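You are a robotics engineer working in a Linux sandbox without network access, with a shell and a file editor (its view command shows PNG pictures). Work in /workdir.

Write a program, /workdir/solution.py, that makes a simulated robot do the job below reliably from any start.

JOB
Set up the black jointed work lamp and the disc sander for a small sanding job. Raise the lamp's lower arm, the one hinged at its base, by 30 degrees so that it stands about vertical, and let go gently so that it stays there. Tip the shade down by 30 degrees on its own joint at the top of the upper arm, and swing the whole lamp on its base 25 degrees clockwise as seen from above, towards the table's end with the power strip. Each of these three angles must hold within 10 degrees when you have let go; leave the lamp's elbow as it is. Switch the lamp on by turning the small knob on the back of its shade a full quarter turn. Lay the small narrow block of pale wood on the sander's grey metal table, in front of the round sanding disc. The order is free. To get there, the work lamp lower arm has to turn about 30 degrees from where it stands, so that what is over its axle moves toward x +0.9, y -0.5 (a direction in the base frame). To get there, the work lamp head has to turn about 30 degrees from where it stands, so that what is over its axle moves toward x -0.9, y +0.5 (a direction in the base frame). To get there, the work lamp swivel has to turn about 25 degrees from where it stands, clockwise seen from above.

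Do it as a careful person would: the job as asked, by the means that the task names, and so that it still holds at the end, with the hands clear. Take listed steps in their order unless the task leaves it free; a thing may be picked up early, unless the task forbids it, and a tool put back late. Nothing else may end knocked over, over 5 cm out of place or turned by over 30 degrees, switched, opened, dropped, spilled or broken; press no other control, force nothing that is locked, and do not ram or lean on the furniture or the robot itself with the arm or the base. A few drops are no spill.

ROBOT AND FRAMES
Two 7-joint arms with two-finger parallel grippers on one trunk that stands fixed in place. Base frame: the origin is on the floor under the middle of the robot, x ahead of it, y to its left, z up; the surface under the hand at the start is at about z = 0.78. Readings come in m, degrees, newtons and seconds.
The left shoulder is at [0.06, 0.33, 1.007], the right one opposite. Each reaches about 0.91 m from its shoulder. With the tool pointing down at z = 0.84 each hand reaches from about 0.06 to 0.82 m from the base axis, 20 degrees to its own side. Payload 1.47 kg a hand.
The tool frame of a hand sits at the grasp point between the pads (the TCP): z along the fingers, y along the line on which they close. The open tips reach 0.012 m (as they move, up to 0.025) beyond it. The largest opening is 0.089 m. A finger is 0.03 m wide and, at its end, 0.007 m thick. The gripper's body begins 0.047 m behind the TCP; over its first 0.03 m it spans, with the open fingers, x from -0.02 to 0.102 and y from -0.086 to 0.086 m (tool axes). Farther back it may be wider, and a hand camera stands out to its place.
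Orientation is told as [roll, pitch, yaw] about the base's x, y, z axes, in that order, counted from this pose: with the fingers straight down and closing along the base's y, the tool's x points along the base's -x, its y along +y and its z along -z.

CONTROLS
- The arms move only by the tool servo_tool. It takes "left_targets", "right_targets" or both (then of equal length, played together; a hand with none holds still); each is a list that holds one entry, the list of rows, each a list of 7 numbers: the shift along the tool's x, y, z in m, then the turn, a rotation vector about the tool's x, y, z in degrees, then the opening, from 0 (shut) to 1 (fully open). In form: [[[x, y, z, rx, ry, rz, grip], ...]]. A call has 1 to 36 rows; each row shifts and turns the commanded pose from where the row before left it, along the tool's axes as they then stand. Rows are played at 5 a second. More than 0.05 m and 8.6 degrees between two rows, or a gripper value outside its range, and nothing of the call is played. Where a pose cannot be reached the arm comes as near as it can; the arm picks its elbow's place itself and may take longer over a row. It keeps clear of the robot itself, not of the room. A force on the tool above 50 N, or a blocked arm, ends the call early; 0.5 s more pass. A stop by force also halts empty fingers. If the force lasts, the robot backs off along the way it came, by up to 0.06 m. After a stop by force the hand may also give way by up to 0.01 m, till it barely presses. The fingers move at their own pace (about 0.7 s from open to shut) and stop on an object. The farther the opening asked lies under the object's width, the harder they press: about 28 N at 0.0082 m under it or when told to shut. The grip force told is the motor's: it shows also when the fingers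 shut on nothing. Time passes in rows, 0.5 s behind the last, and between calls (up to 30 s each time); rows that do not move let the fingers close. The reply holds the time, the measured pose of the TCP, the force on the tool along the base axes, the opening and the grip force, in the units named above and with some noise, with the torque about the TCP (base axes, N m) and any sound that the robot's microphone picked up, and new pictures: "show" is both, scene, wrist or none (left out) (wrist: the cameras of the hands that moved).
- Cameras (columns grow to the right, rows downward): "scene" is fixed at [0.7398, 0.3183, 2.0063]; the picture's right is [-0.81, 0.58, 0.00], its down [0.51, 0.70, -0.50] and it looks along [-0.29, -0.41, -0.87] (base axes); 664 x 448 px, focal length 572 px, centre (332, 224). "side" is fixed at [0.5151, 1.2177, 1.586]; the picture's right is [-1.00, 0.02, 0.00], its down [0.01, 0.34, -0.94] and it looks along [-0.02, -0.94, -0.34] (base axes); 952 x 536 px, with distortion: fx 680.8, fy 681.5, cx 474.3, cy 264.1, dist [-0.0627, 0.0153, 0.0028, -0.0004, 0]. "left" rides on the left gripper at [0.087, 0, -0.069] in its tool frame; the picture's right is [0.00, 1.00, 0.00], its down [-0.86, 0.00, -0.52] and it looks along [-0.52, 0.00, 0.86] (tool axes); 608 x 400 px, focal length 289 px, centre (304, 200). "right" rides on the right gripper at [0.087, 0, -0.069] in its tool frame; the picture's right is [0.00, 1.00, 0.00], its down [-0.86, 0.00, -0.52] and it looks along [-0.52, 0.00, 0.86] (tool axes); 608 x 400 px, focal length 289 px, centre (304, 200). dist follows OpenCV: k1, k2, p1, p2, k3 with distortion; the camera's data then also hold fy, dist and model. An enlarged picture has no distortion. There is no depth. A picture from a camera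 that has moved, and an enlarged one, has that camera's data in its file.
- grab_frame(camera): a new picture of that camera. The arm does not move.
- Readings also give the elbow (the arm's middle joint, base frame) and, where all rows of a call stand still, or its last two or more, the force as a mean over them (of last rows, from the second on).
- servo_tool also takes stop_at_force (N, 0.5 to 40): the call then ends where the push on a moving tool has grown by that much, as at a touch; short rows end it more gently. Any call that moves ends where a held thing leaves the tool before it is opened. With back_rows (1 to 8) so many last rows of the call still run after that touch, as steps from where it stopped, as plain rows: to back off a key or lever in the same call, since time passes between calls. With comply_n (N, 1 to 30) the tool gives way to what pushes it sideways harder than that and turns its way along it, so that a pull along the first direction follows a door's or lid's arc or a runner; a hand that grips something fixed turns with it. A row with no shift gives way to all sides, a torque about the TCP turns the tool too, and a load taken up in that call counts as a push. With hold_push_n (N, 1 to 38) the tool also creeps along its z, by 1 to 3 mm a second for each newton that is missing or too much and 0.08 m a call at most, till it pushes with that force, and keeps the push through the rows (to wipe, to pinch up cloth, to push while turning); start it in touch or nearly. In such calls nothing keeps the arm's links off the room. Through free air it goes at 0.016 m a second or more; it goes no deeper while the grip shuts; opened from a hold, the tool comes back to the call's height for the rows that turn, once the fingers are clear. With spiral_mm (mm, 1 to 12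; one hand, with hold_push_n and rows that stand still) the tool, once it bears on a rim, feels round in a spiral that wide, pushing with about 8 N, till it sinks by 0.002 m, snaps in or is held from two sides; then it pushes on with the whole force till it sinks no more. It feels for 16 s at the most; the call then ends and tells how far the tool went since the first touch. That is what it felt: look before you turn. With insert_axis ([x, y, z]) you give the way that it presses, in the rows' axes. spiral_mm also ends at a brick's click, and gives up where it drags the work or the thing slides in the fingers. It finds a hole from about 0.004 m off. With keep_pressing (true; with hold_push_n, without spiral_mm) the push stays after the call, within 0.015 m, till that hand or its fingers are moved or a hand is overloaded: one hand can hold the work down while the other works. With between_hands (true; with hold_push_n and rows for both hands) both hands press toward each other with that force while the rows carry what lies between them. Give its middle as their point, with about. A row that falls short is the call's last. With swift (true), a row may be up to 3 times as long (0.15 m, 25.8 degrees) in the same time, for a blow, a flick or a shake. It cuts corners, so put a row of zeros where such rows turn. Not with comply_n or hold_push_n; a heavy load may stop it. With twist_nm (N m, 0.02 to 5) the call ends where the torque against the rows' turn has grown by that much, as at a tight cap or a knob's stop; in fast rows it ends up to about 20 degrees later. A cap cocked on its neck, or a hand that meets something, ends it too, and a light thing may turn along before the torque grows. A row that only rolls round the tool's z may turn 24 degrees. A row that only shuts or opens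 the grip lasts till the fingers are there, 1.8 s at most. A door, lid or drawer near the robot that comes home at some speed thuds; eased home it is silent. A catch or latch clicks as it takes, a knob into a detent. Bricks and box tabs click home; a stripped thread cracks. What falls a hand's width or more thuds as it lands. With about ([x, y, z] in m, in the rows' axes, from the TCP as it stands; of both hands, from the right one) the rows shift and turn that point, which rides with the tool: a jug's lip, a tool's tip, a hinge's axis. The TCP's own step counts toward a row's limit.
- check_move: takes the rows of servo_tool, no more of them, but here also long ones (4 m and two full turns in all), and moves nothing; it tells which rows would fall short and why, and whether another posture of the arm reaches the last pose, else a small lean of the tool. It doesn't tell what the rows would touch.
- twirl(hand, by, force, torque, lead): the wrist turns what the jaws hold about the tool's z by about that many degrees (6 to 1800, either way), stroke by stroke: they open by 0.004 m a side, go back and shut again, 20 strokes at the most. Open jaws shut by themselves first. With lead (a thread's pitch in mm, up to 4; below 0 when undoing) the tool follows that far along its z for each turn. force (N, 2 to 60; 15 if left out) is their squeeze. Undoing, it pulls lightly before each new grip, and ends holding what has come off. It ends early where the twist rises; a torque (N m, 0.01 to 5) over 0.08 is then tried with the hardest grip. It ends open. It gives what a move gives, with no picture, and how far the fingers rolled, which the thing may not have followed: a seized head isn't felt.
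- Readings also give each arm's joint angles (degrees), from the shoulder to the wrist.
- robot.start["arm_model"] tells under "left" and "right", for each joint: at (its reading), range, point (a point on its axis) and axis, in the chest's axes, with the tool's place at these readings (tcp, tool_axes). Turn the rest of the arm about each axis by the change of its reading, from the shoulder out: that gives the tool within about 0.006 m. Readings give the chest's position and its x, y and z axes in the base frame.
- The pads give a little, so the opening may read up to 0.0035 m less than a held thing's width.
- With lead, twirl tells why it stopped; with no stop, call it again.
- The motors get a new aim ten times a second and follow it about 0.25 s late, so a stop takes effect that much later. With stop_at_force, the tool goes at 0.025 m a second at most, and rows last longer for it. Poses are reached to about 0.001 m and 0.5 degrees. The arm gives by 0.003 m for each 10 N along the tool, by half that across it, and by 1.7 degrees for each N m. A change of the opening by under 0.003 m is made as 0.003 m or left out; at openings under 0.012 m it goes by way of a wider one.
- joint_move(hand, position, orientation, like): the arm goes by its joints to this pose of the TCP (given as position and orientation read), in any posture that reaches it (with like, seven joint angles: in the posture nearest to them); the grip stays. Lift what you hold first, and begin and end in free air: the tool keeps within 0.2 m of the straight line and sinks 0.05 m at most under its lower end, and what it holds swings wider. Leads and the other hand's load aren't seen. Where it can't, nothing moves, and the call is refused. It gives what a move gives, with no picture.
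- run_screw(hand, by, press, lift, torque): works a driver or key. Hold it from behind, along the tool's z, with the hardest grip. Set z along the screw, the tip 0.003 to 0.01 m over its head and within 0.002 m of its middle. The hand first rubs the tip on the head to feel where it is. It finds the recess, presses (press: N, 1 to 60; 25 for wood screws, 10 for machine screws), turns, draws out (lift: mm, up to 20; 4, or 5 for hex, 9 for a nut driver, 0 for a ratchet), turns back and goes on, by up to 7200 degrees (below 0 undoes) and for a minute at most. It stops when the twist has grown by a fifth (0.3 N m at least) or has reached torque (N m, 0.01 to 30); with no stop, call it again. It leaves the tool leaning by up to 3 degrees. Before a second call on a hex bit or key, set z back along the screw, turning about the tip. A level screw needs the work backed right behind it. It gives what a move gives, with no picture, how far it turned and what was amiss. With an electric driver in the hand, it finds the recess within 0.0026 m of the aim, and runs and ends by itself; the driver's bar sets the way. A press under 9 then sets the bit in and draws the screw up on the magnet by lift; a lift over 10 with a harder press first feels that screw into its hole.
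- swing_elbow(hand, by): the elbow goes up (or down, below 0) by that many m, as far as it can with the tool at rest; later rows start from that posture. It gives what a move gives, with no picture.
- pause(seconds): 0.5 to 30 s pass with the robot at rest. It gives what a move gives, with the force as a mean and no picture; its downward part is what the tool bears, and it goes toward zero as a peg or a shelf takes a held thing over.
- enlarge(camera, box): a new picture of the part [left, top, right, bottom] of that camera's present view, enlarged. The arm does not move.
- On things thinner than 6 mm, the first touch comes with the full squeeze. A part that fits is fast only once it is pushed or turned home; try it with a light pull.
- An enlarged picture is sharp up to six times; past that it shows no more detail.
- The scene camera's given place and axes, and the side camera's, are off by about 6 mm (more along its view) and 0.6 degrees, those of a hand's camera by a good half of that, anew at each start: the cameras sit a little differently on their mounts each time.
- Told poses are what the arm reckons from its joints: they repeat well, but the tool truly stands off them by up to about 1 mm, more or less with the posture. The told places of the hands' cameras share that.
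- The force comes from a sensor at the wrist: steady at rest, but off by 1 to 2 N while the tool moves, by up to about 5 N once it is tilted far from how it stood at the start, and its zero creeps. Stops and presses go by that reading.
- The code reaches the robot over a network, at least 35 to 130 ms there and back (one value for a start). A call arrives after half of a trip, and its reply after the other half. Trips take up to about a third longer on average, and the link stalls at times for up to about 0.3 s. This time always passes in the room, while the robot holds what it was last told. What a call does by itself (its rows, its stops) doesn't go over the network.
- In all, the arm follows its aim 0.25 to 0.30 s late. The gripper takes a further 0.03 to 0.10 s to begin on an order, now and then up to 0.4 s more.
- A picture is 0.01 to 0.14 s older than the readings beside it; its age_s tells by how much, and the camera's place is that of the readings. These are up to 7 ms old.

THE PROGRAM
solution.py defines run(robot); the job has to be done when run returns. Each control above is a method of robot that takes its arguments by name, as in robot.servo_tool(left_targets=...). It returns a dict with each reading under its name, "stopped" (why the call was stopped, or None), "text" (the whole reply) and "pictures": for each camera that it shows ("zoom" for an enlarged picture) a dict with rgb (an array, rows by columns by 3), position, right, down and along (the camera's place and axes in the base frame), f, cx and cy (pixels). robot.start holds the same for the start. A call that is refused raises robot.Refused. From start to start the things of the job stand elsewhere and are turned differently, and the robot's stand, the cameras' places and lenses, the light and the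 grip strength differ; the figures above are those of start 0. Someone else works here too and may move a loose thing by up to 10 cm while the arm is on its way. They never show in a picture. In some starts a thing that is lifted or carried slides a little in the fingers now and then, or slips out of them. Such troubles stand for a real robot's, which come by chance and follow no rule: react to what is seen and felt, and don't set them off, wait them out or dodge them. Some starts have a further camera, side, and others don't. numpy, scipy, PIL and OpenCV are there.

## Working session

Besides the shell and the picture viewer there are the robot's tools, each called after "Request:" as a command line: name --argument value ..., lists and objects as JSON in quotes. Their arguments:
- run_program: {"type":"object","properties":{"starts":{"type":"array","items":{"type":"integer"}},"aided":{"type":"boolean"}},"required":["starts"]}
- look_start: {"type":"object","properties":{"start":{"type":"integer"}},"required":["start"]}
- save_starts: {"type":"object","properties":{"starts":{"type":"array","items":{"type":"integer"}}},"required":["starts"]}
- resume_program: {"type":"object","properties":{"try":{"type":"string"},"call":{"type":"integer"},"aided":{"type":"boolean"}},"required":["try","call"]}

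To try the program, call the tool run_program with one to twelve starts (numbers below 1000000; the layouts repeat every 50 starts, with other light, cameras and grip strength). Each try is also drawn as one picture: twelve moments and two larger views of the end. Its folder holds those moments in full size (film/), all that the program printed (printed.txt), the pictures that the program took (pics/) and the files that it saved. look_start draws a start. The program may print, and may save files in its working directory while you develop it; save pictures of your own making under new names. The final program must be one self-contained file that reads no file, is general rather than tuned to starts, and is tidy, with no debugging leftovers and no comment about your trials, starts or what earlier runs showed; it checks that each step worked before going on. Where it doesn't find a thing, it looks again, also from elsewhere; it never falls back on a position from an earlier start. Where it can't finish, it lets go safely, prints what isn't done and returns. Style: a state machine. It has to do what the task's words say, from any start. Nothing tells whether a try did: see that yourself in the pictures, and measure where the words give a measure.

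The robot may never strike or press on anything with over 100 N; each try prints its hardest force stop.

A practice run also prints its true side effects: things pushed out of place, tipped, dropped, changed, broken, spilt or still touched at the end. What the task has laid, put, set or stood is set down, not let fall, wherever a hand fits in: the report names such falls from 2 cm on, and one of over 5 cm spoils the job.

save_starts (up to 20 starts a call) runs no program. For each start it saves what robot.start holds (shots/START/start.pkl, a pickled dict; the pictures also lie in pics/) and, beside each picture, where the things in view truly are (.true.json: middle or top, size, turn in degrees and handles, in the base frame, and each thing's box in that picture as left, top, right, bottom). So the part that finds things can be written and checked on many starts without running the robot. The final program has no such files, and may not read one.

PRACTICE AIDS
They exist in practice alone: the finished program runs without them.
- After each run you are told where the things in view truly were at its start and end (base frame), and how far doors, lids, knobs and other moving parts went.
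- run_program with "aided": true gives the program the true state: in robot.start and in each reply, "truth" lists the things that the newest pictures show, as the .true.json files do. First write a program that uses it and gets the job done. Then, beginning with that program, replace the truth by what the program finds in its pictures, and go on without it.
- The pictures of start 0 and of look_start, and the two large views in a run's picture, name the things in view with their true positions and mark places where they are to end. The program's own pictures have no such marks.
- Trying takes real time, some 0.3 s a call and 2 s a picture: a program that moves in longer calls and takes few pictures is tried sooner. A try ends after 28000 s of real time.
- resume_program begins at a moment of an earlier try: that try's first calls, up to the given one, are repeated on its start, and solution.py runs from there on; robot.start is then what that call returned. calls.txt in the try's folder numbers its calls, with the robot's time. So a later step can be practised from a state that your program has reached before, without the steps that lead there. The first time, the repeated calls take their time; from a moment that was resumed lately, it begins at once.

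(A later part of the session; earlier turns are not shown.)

View /workdir/runs/010_start0/film.png

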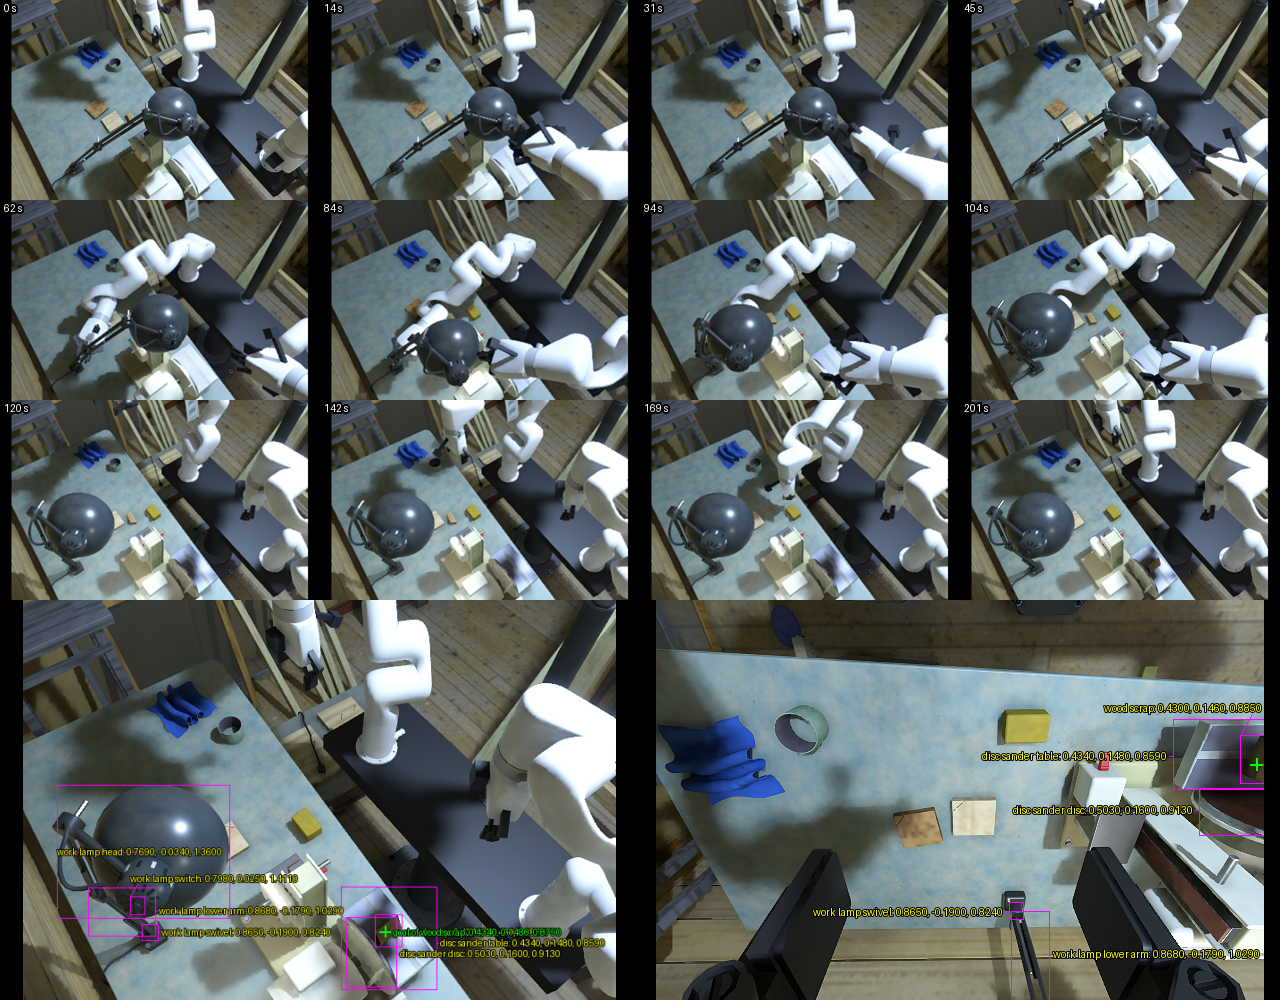

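```bash
cd /workdir; cut -c1-220 runs/010_start0/log.txt
```

```text
== survey
  lamp [  0.866  -0.186   0.779 148.411   0.001  -0.278   0.328] 0.91 sander [ 0.431  0.145  0.875 -0.063] 0.97
== switch_on
   . se l t 7.6 [0.476 0.19  1.34 ] F [0.4, 0.5, -0.1] T [-0.07, 0.02, -0.04] o 0.0888 [ 118  -54  -54   74  -16   94 -132]  
   . se l t 9.1 [0.475 0.19  1.339] F [0.4, 0.2, -0.1] T [-0.04, 0.03, -0.06] o 0.0888 [ 118  -55  -54   74  -16   93 -132]  
  lamp [ 0.863 -0.189  0.78  21.996 -0.011 -0.232  0.145] sup 0.87 knob [0.469 0.115 1.285] TRUE [22.0, 0.0, 0.0, 0.0, 0.0] [0.47, 0.114, 1.284]
   . se l t 12.5 [0.471 0.169 1.328] F [0.5, 0.2, 0.0] T [-0.03, 0.03, -0.06] o 0.0888 [102 -38 -64  80   8  88 -56]  
   . se l t 14.0 [0.471 0.169 1.328] F [0.5, 0.2, 0.1] T [-0.02, 0.04, -0.06] o 0.0888 [102 -38 -64  80   8  88 -56]  
  lamp [ 0.866 -0.189  0.781 22.104  0.141 -0.134  0.013] sup 0.82 knob [0.47  0.115 1.284] TRUE [22.0, 0.0, 0.0, 0.0, 0.0] [0.47, 0.114, 1.284]
   . se l t 16.2 [0.471 0.169 1.328] F [0.5, 0.2, 0.1] T [-0.02, 0.03, -0.07] o 0.04 [102 -38 -64  80   8  88 -56]  
   . se l t 18.4 [0.471 0.138 1.302] F [0.5, 0.3, 0.0] T [-0.02, 0.04, -0.06] o 0.04 [100 -38 -62  88   9  81 -57]  
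   . se l t 20.4 [0.471 0.138 1.302] F [-0.9, 1.6, 0.0] T [-0.02, 0.09, -0.12] o 0.016 [100 -38 -62  88   9  81 -57]  
   . se l t 25.4 [0.471 0.138 1.302] F [0.5, 0.3, 0.3] T [0.13, -0.04, -0.01] o 0.016 [ 115  -56  -55   87  -16   82 -128]  {'heard': 'click'}
   . se l t 26.7 [0.47  0.139 1.302] F [-0.1, 1.0, 0.1] T [-0.14, 0.02, -0.06] o 0.016 [ 116  -56  -54   87  -16   82 -130] stopped in row 4 (left hand): the torque grew by the amount asked; the commanded pose is now the
   . se l t 29.4 [0.47  0.138 1.301] F [0.5, 0.3, 0.1] T [-0.03, 0.03, -0.06] o 0.0396 [ 116  -56  -54   88  -16   82 -130]  
   . se l t 30.6 [0.472 0.177 1.333] F [0.4, 0.0, 0.1] T [0.0, 0.03, -0.05] o 0.0396 [ 116  -54  -54   78  -15   90 -132]  
   . se l t 33.5 [0.423 0.268 1.333] F [0.6, 0.4, 0.1] T [-0.03, 0.04, -0.07] o 0.0396 [ 90 -48 -54  82   4  97 -75]  
== take_arm
   . jo r t 35.0 [ 0.432 -0.372  1.281] F [0.2, 0.3, -0.2] T [-0.05, 0.01, -0.03] o 0.0888 [  53  -39  -28  100  -32   92 -114]  
   . jo r t 36.6 [ 0.496 -0.424  1.368] F [-0.2, 0.2, -0.2] T [-0.05, -0.08, -0.01] o 0.0888 [ 42 -36 -26 100 -44  68 -78]  
   . jo r t 38.1 [ 0.518 -0.451  1.462] F [0.0, 0.0, -0.3] T [-0.05, -0.07, 0.01] o 0.0888 [ 31 -33 -24 101 -55  43 -42]  
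   . jo r t 39.7 [ 0.517 -0.436  1.528] F [-0.4, 0.3, -0.3] T [-0.04, -0.06, -0.01] o 0.0888 [ 24 -32 -24 101 -70  21  -5]  
   . jo r t 41.2 [ 0.509 -0.391  1.54 ] F [-0.1, 0.1, -0.4] T [-0.04, -0.08, -0.02] o 0.0888 [ 11 -29 -22 102 -80  -5  31]  
   . jo r t 42.9 [ 0.495 -0.347  1.495] F [0.0, 0.7, 0.1] T [-0.03, -0.03, -0.1] o 0.0888 [  3 -27 -21 102 -94 -28  67]  
   . jo r t 44.5 [ 0.462 -0.325  1.411] F [0.1, 0.6, 0.3] T [-0.06, 0.01, -0.08] o 0.0888 [  -8  -24  -19  103 -106  -52  103]  
  lamp [ 0.866 -0.188  0.781 21.89   0.243 -0.371  0.385] sup 0.87 knob [0.471 0.117 1.284] TRUE [22.0, 0.0, 0.0, 0.0, 89.1] [0.47, 0.114, 1.283]
   . jo r t 47.6 [ 0.543 -0.287  1.292] F [-0.2, 0.7, 0.6] T [-0.1, 0.02, -0.1] o 0.0888 [  7  -7 -31 113 -87 -61  70]  
   . jo r t 49.1 [ 0.59  -0.248  1.168] F [-0.1, 0.5, 0.2] T [-0.07, -0.01, -0.09] o 0.0888 [ 20   9 -41 123 -69 -69  38]  
   . jo r t 50.6 [ 0.6   -0.229  1.056] F [0.2, 0.4, 0.6] T [-0.11, 0.04, -0.05] o 0.0888 [ 36  24 -53 133 -51 -77   4]  
  lamp [ 0.865 -0.188  0.781 21.946  0.094 -0.261  0.352] sup 0.84 knob [0.471 0.117 1.285] TRUE [22.0, 0.0, 0.0, 0.0, 89.1] [0.47, 0.114, 1.283]
   . se r t 52.5 [ 0.724 -0.163  1.009] F [0.2, 0.0, 0.5] T [-0.12, 0.0, 0.01] o 0.0888 [ 21  56 -34  92 -35 -84  11]  
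   . se r t 55.5 [ 0.766 -0.12   1.015] F [-0.2, 0.5, 0.5] T [-0.09, 0.0, -0.09] o 0.0888 [ 20  61 -31  78 -34 -75  14]  
   . se r t 57.0 [ 0.765 -0.12   1.015] F [-0.3, 0.7, 0.4] T [-0.08, 0.01, -0.11] o 0.0888 [ 20  61 -31  78 -34 -75  14]  
   . se r t 59.0 [ 0.766 -0.121  1.016] F [1.2, -1.9, 2.6] T [0.06, -0.01, -0.06] o 0.0335 [ 19  61 -30  78 -34 -75  14]  
== swing_lamp
   . se r t 60.6 [ 0.774 -0.111  1.016] F [-14.3, 9.6, -7.8] T [-0.91, -0.61, -0.17] o 0.0348 [ 21  60 -30  79 -33 -71  14]  
   . se r t 62.5 [ 0.795 -0.122  1.029] F [-12.6, 14.0, -8.9] T [-0.64, -0.34, 0.01] o 0.0348 [ 19  59 -28  76 -33 -66  21]  
   . se r t 63.9 [ 0.81  -0.132  1.037] F [-11.2, 13.8, -8.8] T [-0.62, -0.53, 0.33] o 0.0335 [ 19  57 -27  77 -31 -61  23]  
   . se r t 65.2 [ 0.814 -0.129  1.038] F [-10.8, 12.5, -7.6] T [-0.6, -0.32, 0.18] o 0.0335 [ 22  56 -28  81 -24 -58  18]  
   . se r t 66.5 [ 0.818 -0.126  1.037] F [-11.0, 11.6, -6.8] T [-0.59, -0.26, 0.14] o 0.0335 [ 25  56 -28  83 -18 -56  14]  
   . se r t 67.8 [ 0.822 -0.123  1.037] F [-9.0, 10.8, -6.5] T [-0.49, -0.31, -0.06] o 0.0335 [ 28  55 -29  84 -12 -54  11]  
   . se r t 69.1 [ 0.827 -0.121  1.038] F [-9.5, 8.8, -6.3] T [-0.27, -0.15, -0.17] o 0.0335 [ 30  55 -30  85  -6 -51   8]  
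   . se r t 69.9 [ 0.827 -0.121  1.038] F [-8.0, 7.7, -6.0] T [-0.29, -0.08, -0.08] o 0.0335 [ 30  55 -30  85  -6 -51   7]  
   . se r t 71.0 [ 0.827 -0.121  1.038] F [-2.1, 5.7, -3.7] T [-0.18, -0.01, 0.04] o 0.0335 [ 30  55 -30  85  -6 -51   7]  
   . se r t 71.8 [ 0.827 -0.121  1.038] F [-0.5, 4.0, -1.1] T [-0.2, 0.06, -0.11] o 0.0335 [ 30  55 -30  85  -5 -51   7]  
  lamp [  0.866  -0.188   0.781  -1.945 -11.768  -0.348   0.756] sup 0.83 knob [0.687 0.165 1.376] TRUE [-2.1, -12.0, 0.2, 0.3, 89.3] [0.688, 0.163, 1.375]
== tip_shade
   . se l t 76.1 [0.554 0.175 1.351] F [0.5, 0.2, -0.2] T [-0.04, 0.02, -0.06] o 0.0 [ 77 -27 -52  92  11  56 -39]  
   . se l t 83.9 [0.585 0.13  1.255] F [-2.1, 3.0, 0.0] T [-0.05, 0.03, -0.07] o 0.0 [ 83 -26 -58 107  15  39 -45]  
   . se l t 85.6 [0.543 0.191 1.304] F [0.3, -0.1, 0.0] T [0.01, 0.03, -0.03] o 0.0 [ 71 -34 -48 105   9  50 -41]  
   . se l t 87.7 [0.543 0.191 1.304] F [0.5, -0.2, -0.1] T [0.01, 0.02, -0.03] o 0.0888 [ 71 -34 -48 105   9  50 -41]  
  lamp [  0.866  -0.188   0.781  -1.499 -11.6    -0.699  29.386] sup 0.84 knob [0.689 0.156 1.31 ] TRUE [-1.7, -12.0, 0.2, 28.8, 89.5] [0.69, 0.155, 1.309]
== raise_arm
   . se r t 90.6 [ 0.83  -0.121  1.038] F [-12.7, 13.0, -6.0] T [-0.95, -0.29, -0.2] o 0.0348 [ 29  55 -28  84  -7 -50   9]  
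   . se r t 92.3 [ 0.843 -0.141  1.045] F [-9.3, 15.4, -6.5] T [-0.65, -0.26, 0.05] o 0.0345 [ 25  54 -25  82 -11 -47  16]  
   . se r t 93.6 [ 0.851 -0.154  1.048] F [-5.9, 15.7, -6.5] T [-0.58, -0.38, 0.16] o 0.0335 [ 22  54 -24  80 -13 -45  19]  
   . se r t 95.0 [ 0.859 -0.166  1.051] F [-6.5, 16.6, -5.7] T [-0.52, -0.32, -0.04] o 0.0335 [ 19  53 -21  78 -17 -42  23]  
   . se r t 96.2 [ 0.867 -0.178  1.052] F [-4.5, 16.2, -5.8] T [-0.48, -0.11, -0.19] o 0.0335 [ 16  53 -19  76 -20 -40  27]  
   . se r t 97.1 [ 0.867 -0.178  1.052] F [-3.5, 15.5, -5.4] T [-0.28, -0.34, 0.13] o 0.0335 [ 16  53 -19  76 -19 -40  27]  
   . se r t 98.1 [ 0.867 -0.178  1.052] F [-0.9, 9.7, -2.3] T [-0.33, 0.04, -0.14] o 0.0335 [ 18  54 -22  76 -19 -40  30]  
   . se r t 99.0 [ 0.867 -0.178  1.052] F [-0.8, 6.5, -1.9] T [-0.28, -0.18, 0.18] o 0.0335 [ 18  54 -22  76 -19 -41  30]  
   . se r t 99.8 [ 0.867 -0.178  1.052] F [-3.1, 4.5, -0.3] T [-0.3, 0.06, 0.0] o 0.0335 [ 18  54 -23  76 -18 -41  29]  
   . se r t 100.7 [ 0.867 -0.178  1.052] F [-0.8, 3.2, -1.0] T [-0.24, -0.24, 0.24] o 0.0335 [ 19  54 -23  76 -18 -41  29]  
  lamp [  0.865  -0.188   0.781  -5.092 -30.112  -0.094  29.487] sup 0.75 knob [0.8   0.022 1.405] TRUE [-5.5, -30.4, 0.3, 29.0, 89.6] [0.801, 0.02, 1.404]
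   . se r t 103.4 [ 0.867 -0.178  1.052] F [3.0, 3.5, -0.1] T [-0.05, 0.0, -0.26] o 0.0335 [ 17  54 -22  75 -21 -41  30]  
   . se r t 104.2 [ 0.867 -0.178  1.052] F [0.8, 2.9, 0.2] T [0.12, 0.13, -0.37] o 0.0335 [ 16  54 -21  75 -22 -42  31]  
  lamp [  0.865  -0.189   0.781  -3.426 -30.065  -0.159  29.586] sup 0.73 knob [0.793 0.019 1.405] TRUE [-3.8, -30.4, 0.3, 29.1, 89.6] [0.795, 0.018, 1.404]
   . se r t 108.0 [ 0.866 -0.179  1.052] F [0.2, 0.5, 0.4] T [-0.08, 0.02, -0.07] o 0.0884 [ 16  54 -21  75 -23 -42  31]  
   . se r t 109.5 [ 0.799 -0.201  1.055] F [0.0, 0.4, 0.2] T [-0.06, 0.01, -0.07] o 0.0884 [ 20  42 -24  98 -21 -52  26]  
== check_lamp
   . se r t 111.2 [ 0.707 -0.276  1.129] F [0.0, 0.3, 0.7] T [-0.12, 0.05, -0.03] o 0.0884 [  3  24 -24  94 -84 -52  69]  
   . jo r t 112.6 [ 0.605 -0.348  1.297] F [0.3, 0.5, 0.8] T [-0.07, 0.07, -0.08] o 0.0884 [  0   0 -28  98 -95 -52  86]  
   . jo r t 113.9 [ 0.459 -0.381  1.411] F [0.1, 0.2, 1.0] T [-0.09, 0.08, -0.06] o 0.0884 [ -16  -24  -19  103 -106  -53  103]  
  lamp [  0.865  -0.189   0.781  -3.337 -30.092  -0.063  29.451] sup 0.85 knob [0.793 0.02  1.405] TRUE [-3.7, -30.4, 0.4, 29.1, 89.6] [0.794, 0.018, 1.404]
== make_room
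   . jo l t 117.5 [0.395 0.084 1.27 ] F [0.7, 0.3, 0.3] T [-0.01, 0.06, -0.06] o 0.0888 [ 90 -39 -42 102  -2  75 -73]  
   . jo l t 119.0 [0.284 0.089 1.241] F [0.1, 0.0, 0.4] T [0.0, -0.01, -0.01] o 0.0888 [ 111  -45  -37  100  -16  100 -104]  
   . jo l t 120.4 [0.248 0.142 1.23 ] F [-0.1, 0.0, 0.3] T [0.0, -0.02, 0.0] o 0.0888 [ 131  -51  -32   97  -31  125 -134]  
== find_block
   . jo r t 122.2 [ 0.501 -0.414  1.472] F [-0.2, 0.4, 0.0] T [-0.03, -0.03, -0.07] o 0.0884 [-12 -24 -18 104 -91 -31  65]  
   . jo r t 123.9 [ 0.524 -0.464  1.494] F [-0.6, 0.1, 0.1] T [-0.05, 0.0, -0.01] o 0.0884 [ -9 -25 -15 106 -74 -10  25]  
   . jo r t 125.5 [ 0.535 -0.509  1.466] F [-0.2, 0.4, 0.0] T [-0.04, -0.03, -0.04] o 0.0884 [-10 -25 -11 107 -60  10 -10]  
   . jo r t 127.0 [ 0.535 -0.525  1.393] F [-0.6, -0.1, 0.0] T [-0.03, -0.05, 0.06] o 0.0884 [ -8 -25  -8 108 -46  31 -48]  
   . jo r t 128.6 [ 0.516 -0.498  1.296] F [-0.5, 0.0, 0.1] T [-0.03, -0.05, 0.03] o 0.0884 [ -5 -26  -6 110 -31  52 -85]  
   . jo r t 130.2 [ 0.468 -0.428  1.203] F [0.0, 0.2, -0.1] T [-0.04, -0.01, -0.01] o 0.0884 [  -2  -26   -3  112  -16   73 -122]  
   . jo r t 131.8 [ 0.391 -0.334  1.145] F [-0.5, -0.1, 0.1] T [0.02, -0.08, 0.01] o 0.0884 [   0  -26    0  113    0   94 -161]  
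   . se r t 133.3 [ 0.39  -0.335  1.145] F [-0.2, 0.2, -0.1] T [-0.02, -0.05, 0.0] o 0.0884 [   0  -26    0  113    0   94 -160]  
   . se r t 134.4 [ 0.39  -0.335  1.145] F [-0.2, 0.2, -0.1] T [-0.04, -0.04, 0.0] o 0.0884 [   0  -26    0  113    0   94 -160]  
  block (array([ 0.512, -0.255,  0.779, 81.87 ]), 0.95) [0.512, -0.256, 0.793]
== pick_block
   . se r t 136.0 [ 0.39  -0.335  1.145] F [-0.1, 0.2, 0.0] T [-0.03, -0.03, 0.0] o 0.0884 [   0  -26    0  113    0   94 -160]  
   . jo r t 137.6 [ 0.39  -0.334  1.145] F [-0.4, -0.1, 0.1] T [0.02, -0.06, 0.0] o 0.0884 [  -2  -26    1  113    0   94 -123]  
   . jo r t 139.2 [ 0.39  -0.335  1.145] F [-0.2, 0.1, 0.0] T [-0.01, -0.03, 0.01] o 0.0884 [  1 -26  -1 113  -1  94 -83]  
   . jo r t 140.8 [ 0.39  -0.334  1.145] F [-0.2, 0.2, 0.1] T [-0.02, -0.03, 0.01] o 0.0884 [  0 -26  -1 113   0  94 -45]  
   . jo r t 142.4 [ 0.39  -0.334  1.145] F [-0.1, 0.2, -0.3] T [-0.03, -0.03, 0.0] o 0.0884 [  0 -26   0 113   0  94  -7]  
   . jo r t 144.0 [ 0.39  -0.334  1.145] F [0.0, 0.3, 0.0] T [-0.03, 0.0, -0.01] o 0.0884 [ -2 -26   0 113   0  94  31]  
   . jo r t 145.6 [ 0.39  -0.334  1.145] F [-0.2, 0.1, -0.2] T [-0.02, -0.03, 0.0] o 0.0884 [ -1 -26   0 113   0  94  69]  
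   . jo r t 147.2 [ 0.39  -0.334  1.145] F [-0.3, -0.2, -0.2] T [0.04, -0.05, 0.0] o 0.0884 [ -2 -26   1 113   0  94 107]  
   . se r t 150.4 [ 0.511 -0.256  0.919] F [-0.4, 0.2, -0.1] T [-0.03, -0.06, 0.0] o 0.0516 [  2   1   7 124   0  55 108]  
   . se r t 152.6 [ 0.512 -0.255  0.918] F [-0.5, 0.1, 0.0] T [-0.02, -0.07, 0.0] o 0.0516 [  2   1   7 124   0  55 108]  
  block (array([ 0.514, -0.256,  0.781, 82.372]), 0.98) [0.512, -0.256, 0.793]
   . se r t 154.2 [ 0.513 -0.256  0.86 ] F [0.1, 0.2, -0.5] T [-0.01, 0.01, 0.01] o 0.0516 [  2   7   7 128  -1  46 108]  
   . se r t 155.7 [ 0.513 -0.256  0.86 ] F [-0.3, 0.4, 0.3] T [-0.06, -0.05, 0.0] o 0.0516 [  2   6   7 128  -1  45 108]  
  block (array([ 0.514, -0.256,  0.781, 82.121]), 0.97) [0.512, -0.256, 0.793]
   . se r t 157.0 [ 0.514 -0.256  0.844] F [-0.3, 0.3, 0.0] T [-0.05, -0.03, 0.0] o 0.0516 [  2   8   7 129  -1  43 108]  
   . se r t 159.1 [ 0.512 -0.257  0.808] F [-0.4, 0.1, -0.1] T [-0.02, -0.07, 0.0] o 0.0516 [  3  12   7 131  -2  37 109]  
   . se r t 160.9 [ 0.513 -0.256  0.808] F [-0.1, 0.0, 0.3] T [-0.01, -0.01, 0.0] o 0.0283 [  3  12   7 130  -2  37 109]  
   . se r t 162.4 [ 0.513 -0.257  0.859] F [-0.3, 0.0, -0.2] T [-0.01, -0.04, -0.01] o 0.0283 [  2   7   7 128  -1  46 108]  
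   . se r t 163.8 [ 0.513 -0.256  0.859] F [-0.5, 0.2, -0.5] T [-0.03, -0.08, 0.0] o 0.0283 [  2   7   7 128  -1  46 108]  
== place_block
   . se r t 165.7 [ 0.395 -0.257  0.926] F [-0.4, 0.3, -0.1] T [-0.04, -0.06, -0.01] o 0.0283 [  4 -22   8 146   4  57 107]  
   . jo r t 167.3 [ 0.395 -0.257  0.926] F [-0.6, 0.5, -0.5] T [-0.06, -0.09, -0.01] o 0.0283 [  6 -22   6 146   3  56  71]  
   . jo r t 168.9 [ 0.395 -0.257  0.927] F [-0.5, 0.2, 0.1] T [-0.04, -0.08, 0.01] o 0.0283 [  7 -22   5 146   2  57  34]  
   . jo r t 170.4 [ 0.395 -0.258  0.927] F [-0.5, 0.2, -0.4] T [-0.03, -0.07, 0.01] o 0.0283 [  8 -22   4 146   2  56  -4]  
   . jo r t 172.0 [ 0.395 -0.256  0.928] F [-0.5, 0.2, -0.4] T [-0.02, -0.09, 0.0] o 0.0283 [ 10 -22   2 146   1  56 -41]  
   . jo r t 173.6 [ 0.395 -0.256  0.927] F [-0.2, 0.0, -0.2] T [0.0, -0.04, 0.0] o 0.0283 [ 11 -22   1 146   1  56 -78]  
   . jo r t 175.2 [ 0.395 -0.257  0.927] F [-0.3, -0.1, -0.3] T [0.02, -0.05, 0.0] o 0.0283 [  13  -22    0  146    0   57 -115]  
   . jo r t 176.7 [ 0.395 -0.256  0.928] F [-0.3, 0.0, -0.2] T [0.01, -0.04, 0.0] o 0.0283 [  14  -22   -2  146   -1   57 -152]  
   . se r t 180.4 [0.429 0.145 0.926] F [-0.2, 0.3, -0.1] T [-0.05, -0.04, 0.01] o 0.0283 [  38   28   19   87  -10   66 -122]  
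   . se r t 186.1 [0.429 0.145 0.901] F [-0.5, 0.1, 0.1] T [-0.02, -0.05, 0.02] o 0.0283 [  37   30   19   89  -10   63 -122] stopped in row 25 (right hand): the force on the tool changed by as much as was asked; the com
   . se r t 187.5 [0.429 0.145 0.901] F [-0.4, -0.1, -0.2] T [0.0, -0.06, 0.0] o 0.0283 [  37   30   19   89  -10   62 -122]  
   . se r t 189.4 [0.429 0.146 0.901] F [-0.4, 0.0, 0.1] T [0.0, -0.07, 0.0] o 0.052 [  38   30   19   88  -11   63 -122]  
   . se r t 191.8 [0.4   0.104 1.005] F [-0.4, 0.2, -0.3] T [-0.03, -0.07, 0.01] o 0.052 [  34   16   21   92   -6   73 -124]  
   . se r t 193.5 [0.4   0.104 1.005] F [-0.2, 0.2, 0.0] T [-0.03, -0.03, 0.0] o 0.0888 [  34   16   21   92   -6   73 -124]  
  block (array([0.431, 0.146, 0.872, 0.631]), 0.91) [0.43, 0.146, 0.885]
== finish
   . se r t 195.2 [0.395 0.056 0.957] F [-0.3, 0.3, -0.2] T [-0.04, -0.05, 0.0] o 0.0888 [  30    9   20  108   -3   63 -129]  
   . se r t 197.8 [ 0.396 -0.244  0.958] F [0.1, 0.2, -0.2] T [-0.04, 0.01, 0.0] o 0.0888 [  14  -24    0  142    0   62 -151]  
   . jo r t 199.2 [ 0.369 -0.243  1.124] F [-0.6, 0.3, 0.1] T [-0.04, -0.09, 0.02] o 0.0888 [  40  -33  -15  120  -11   89 -150]  
   . jo r t 200.6 [ 0.327 -0.33   1.23 ] F [-0.2, 0.2, 0.0] T [-0.03, -0.02, 0.01] o 0.0888 [  64  -42  -30   99  -21  117 -149]  
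The job is done.
```

Request:
run_program --starts '[5,9,10,14]' --aided true

```text
start 5: the program ran to its end; ended at 279 s after 195 calls; force stops 0; side effects: none; picture: runs/011_start5/film.png
truly, at the start (base frame, m): work lamp lower arm middle [0.778, -0.026, 0.997], turned to 0.0 degrees (shut -35.0, open 10.0); work lamp head middle [0.471, 0.156, 1.24], turned to 0.0 degrees (shut -40.0, open 40.0); work lamp swivel middle [0.865, -0.09, 0.824], turned to 22.0 degrees (shut -46.0, open 40.0); work lamp switch middle [0.47, 0.222, 1.29], turned to 0.0 degrees (shut 0.0, open 90.0); wood scrap middle [0.534, -0.434, 0.793], turned -97.0 degrees; disc sander table middle [0.434, 0.248, 0.859], turned to 0.0 degrees (shut 0.0, open 22.0); disc sander disc middle [0.503, 0.26, 0.913], turned to 0.0 degrees (shut 0.0, open 360.0); work lamp upper arm middle [0.616, 0.067, 1.224], turned to 0.0 degrees (shut -40.0, open 15.0); belt cleaning block middle [0.4, -0.248, 0.8], turned -180.0 degrees
truly, at the end (base frame, m): work lamp lower arm middle [0.868, -0.078, 1.029], turned to -30.0 degrees (shut -35.0, open 10.0); work lamp head middle [0.773, 0.071, 1.358], turned to 29.7 degrees (shut -40.0, open 40.0); work lamp swivel middle [0.865, -0.09, 0.824], turned to -5.6 degrees (shut -46.0, open 40.0); work lamp switch middle [0.804, 0.13, 1.408], turned to 89.6 degrees (shut 0.0, open 90.0); wood scrap middle [0.437, 0.251, 0.885], turned 5.0 degrees; disc sander table middle [0.434, 0.248, 0.859], turned to 0.0 degrees (shut 0.0, open 22.0); disc sander disc middle [0.503, 0.26, 0.913], turned to 0.0 degrees (shut 0.0, open 360.0); belt cleaning block middle [0.4, -0.248, 0.8], turned -180.0 degrees
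truly, parts that move: work lamp lower arm turns from -35 (shut) to 10 (open) degrees: 0 at the start, -30 to 0 on the way, -30 at the end; work lamp head turns from -40 (shut) to 40 (open) degrees: 0 at the start, 0 to 29.7 on the way, 29.7 at the end; work lamp swivel turns from -46 (shut) to 40 (open) degrees: 22 at the start, -5.6 to 22 on the way, -5.6 at the end; work lamp switch turns from 0 (shut) to 90 (open) degrees: 0 at the start, 0 to 89.6 on the way, 89.6 at the end; disc sander table turns from 0 (shut) to 22 (open) degrees: 0 at the start, 0 to 0 on the way, 0 at the end; disc sander disc turns from 0 (shut) to 360 (open) degrees: 0 at the start, 0 to 0 on the way, 0 at the end; work lamp upper arm turns from -40 (shut) to 15 (open) degrees: 0 at the start, 0 to 0.3 on the way, 0.3 at the end; disc sander switch turns from 0 (shut) to 36 (open) degrees: -0 at the start, -0 to -0 on the way, -0 at the end
place_block: stopped (right hand): the held thing left the tool; the commanded pose is now the measured one
place_block: the right hand fell short
The job is done.

start 9: the program ran to its end; ended at 210 s after 150 calls; force stops 0; side effects: none; picture: runs/011_start9/film.png
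truly, at the start (base frame, m): work lamp lower arm middle [0.828, -0.176, 0.997], turned to 0.0 degrees (shut -35.0, open 10.0); work lamp head middle [0.521, 0.006, 1.24], turned to 0.0 degrees (shut -40.0, open 40.0); work lamp swivel middle [0.915, -0.24, 0.824], turned to 22.0 degrees (shut -46.0, open 40.0); work lamp switch middle [0.52, 0.072, 1.29], turned to 0.0 degrees (shut 0.0, open 90.0); wood scrap middle [0.51, -0.3, 0.793], turned -83.0 degrees; disc sander table middle [0.484, 0.098, 0.859], turned to 0.0 degrees (shut 0.0, open 22.0); work lamp upper arm middle [0.666, -0.083, 1.224], turned to 0.0 degrees (shut -40.0, open 15.0); power strip switch middle [0.465, 0.478, 0.838], turned to 36.0 degrees (shut 0.0, open 36.0); disc sander disc middle [0.553, 0.11, 0.913], turned to 0.0 degrees (shut 0.0, open 360.0)
truly, at the end (base frame, m): work lamp lower arm middle [0.916, -0.225, 1.028], turned to -29.0 degrees (shut -35.0, open 10.0); work lamp head middle [0.817, -0.072, 1.353], turned to 30.5 degrees (shut -40.0, open 40.0); work lamp swivel middle [0.915, -0.24, 0.824], turned to -5.2 degrees (shut -46.0, open 40.0); work lamp switch middle [0.847, -0.012, 1.402], turned to 89.6 degrees (shut 0.0, open 90.0); wood scrap middle [0.487, 0.098, 0.885], turned -175.0 degrees; disc sander table middle [0.484, 0.098, 0.859], turned to 0.0 degrees (shut 0.0, open 22.0); disc sander disc middle [0.553, 0.11, 0.913], turned to 0.0 degrees (shut 0.0, open 360.0)
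truly, parts that move: work lamp lower arm turns from -35 (shut) to 10 (open) degrees: 0 at the start, -30.1 to 0 on the way, -29 at the end; work lamp head turns from -40 (shut) to 40 (open) degrees: 0 at the start, 0 to 30.5 on the way, 30.5 at the end; work lamp swivel turns from -46 (shut) to 40 (open) degrees: 22 at the start, -12 to 22 on the way, -5.2 at the end; work lamp switch turns from 0 (shut) to 90 (open) degrees: 0 at the start, 0 to 89.6 on the way, 89.6 at the end; disc sander table turns from 0 (shut) to 22 (open) degrees: 0 at the start, 0 to 0 on the way, 0 at the end; work lamp upper arm turns from -40 (shut) to 15 (open) degrees: 0 at the start, 0 to 0.4 on the way, 0.4 at the end; power strip switch turns from 0 (shut) to 36 (open) degrees: 36 at the start, 36 to 36 on the way, 36 at the end; disc sander disc turns from 0 (shut) to 360 (open) degrees: 0 at the start, 0 to 0 on the way, 0 at the end
The job is done.

start 10: the program ran to its end; ended at 279 s after 194 calls; force stops 0; side effects: none; picture: runs/011_start10/film.png
truly, at the start (base frame, m): work lamp lower arm middle [0.778, -0.176, 0.997], turned to 0.0 degrees (shut -35.0, open 10.0); work lamp head middle [0.471, 0.006, 1.24], turned to 0.0 degrees (shut -40.0, open 40.0); work lamp swivel middle [0.865, -0.24, 0.824], turned to 22.0 degrees (shut -46.0, open 40.0); work lamp switch middle [0.47, 0.072, 1.29], turned to 0.0 degrees (shut 0.0, open 90.0); wood scrap middle [0.506, -0.452, 0.793], turned 160.0 degrees; disc sander table middle [0.434, 0.098, 0.859], turned to 0.0 degrees (shut 0.0, open 22.0); work lamp upper arm middle [0.616, -0.083, 1.224], turned to 0.0 degrees (shut -40.0, open 15.0); disc sander disc middle [0.503, 0.11, 0.913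], turned to 0.0 degrees (shut 0.0, open 360.0); power strip switch middle [0.415, 0.478, 0.838], turned to 36.0 degrees (shut 0.0, open 36.0); disc sander plug middle [0.512, 0.471, 0.848], turned -180.0 degrees; copper fitting middle [0.53, 0.375, 0.802], turned -170.0 degrees; belt cleaning block middle [0.4, -0.406, 0.8], turned -180.0 degrees
truly, at the end (base frame, m): 
truly, parts that move: work lamp lower arm turns from -35 (shut) to 10 (open) degrees: 0 at the start, -29.8 to 0 on the way, -29.8 at the end; work lamp head turns from -40 (shut) to 40 (open) degrees: 0 at the start, 0 to 30.2 on the way, 30.2 at the end; work lamp swivel turns from -46 (shut) to 40 (open) degrees: 22 at the start, -5.7 to 22 on the way, -5.4 at the end; work lamp switch turns from 0 (shut) to 90 (open) degrees: 0 at the start, 0 to 89.7 on the way, 89.7 at the end; disc sander table turns from 0 (shut) to 22 (open) degrees: 0 at the start, 0 to 0 on the way, 0 at the end; work lamp upper arm turns from -40 (shut) to 15 (open) degrees: 0 at the start, 0 to 0.4 on the way, 0.4 at the end; disc sander disc turns from 0 (shut) to 360 (open) degrees: 0 at the start, 0 to 0 on the way, 0 at the end; power strip switch turns from 0 (shut) to 36 (open) degrees: 36 at the start, 36 to 36 on the way, 36 at the end
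place_block: the right hand fell short
place_block: stopped in row 13 (right hand): the held thing left the tool; the commanded pose is now the measured one
pick_block: the block has gone
Not done: lay the block on the sander's table

start 14: the program ran to its end; ended at 190 s after 133 calls; force stops 0; side effects: none; picture: runs/011_start14/film.png
truly, at the start (base frame, m): work lamp lower arm middle [0.728, -0.076, 0.997], turned to 0.0 degrees (shut -35.0, open 10.0); work lamp head middle [0.421, 0.106, 1.24], turned to 0.0 degrees (shut -40.0, open 40.0); work lamp swivel middle [0.815, -0.14, 0.824], turned to 22.0 degrees (shut -46.0, open 40.0); work lamp switch middle [0.42, 0.172, 1.29], turned to 0.0 degrees (shut 0.0, open 90.0); wood scrap middle [0.449, -0.18, 0.793], turned 39.0 degrees; disc sander table middle [0.384, 0.198, 0.859], turned to 0.0 degrees (shut 0.0, open 22.0); disc sander disc middle [0.453, 0.21, 0.913], turned to 0.0 degrees (shut 0.0, open 360.0); work lamp upper arm middle [0.566, 0.017, 1.224], turned to 0.0 degrees (shut -40.0, open 15.0)
truly, at the end (base frame, m): work lamp lower arm middle [0.818, -0.128, 1.029], turned to -30.1 degrees (shut -35.0, open 10.0); work lamp head middle [0.718, 0.018, 1.36], turned to 28.8 degrees (shut -40.0, open 40.0); work lamp swivel middle [0.815, -0.14, 0.824], turned to -3.7 degrees (shut -46.0, open 40.0); work lamp switch middle [0.747, 0.077, 1.411], turned to 89.7 degrees (shut 0.0, open 90.0); wood scrap middle [0.385, 0.203, 0.885], turned 4.0 degrees; disc sander table middle [0.384, 0.198, 0.859], turned to 0.0 degrees (shut 0.0, open 22.0); disc sander disc middle [0.453, 0.21, 0.913], turned to 0.0 degrees (shut 0.0, open 360.0)
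truly, parts that move: work lamp lower arm turns from -35 (shut) to 10 (open) degrees: 0 at the start, -30.1 to 0 on the way, -30.1 at the end; work lamp head turns from -40 (shut) to 40 (open) degrees: 0 at the start, 0 to 28.8 on the way, 28.8 at the end; work lamp swivel turns from -46 (shut) to 40 (open) degrees: 22 at the start, -3.7 to 22 on the way, -3.7 at the end; work lamp switch turns from 0 (shut) to 90 (open) degrees: 0 at the start, 0 to 89.7 on the way, 89.7 at the end; disc sander table turns from 0 (shut) to 22 (open) degrees: 0 at the start, 0 to 0 on the way, 0 at the end; disc sander disc turns from 0 (shut) to 360 (open) degrees: 0 at the start, 0 to 0 on the way, 0 at the end; work lamp upper arm turns from -40 (shut) to 15 (open) degrees: 0 at the start, 0 to 0.3 on the way, 0.3 at the end; disc sander switch turns from 0 (shut) to 36 (open) degrees: -0 at the start, -0 to -0 on the way, -0 at the end
The job is done.
```

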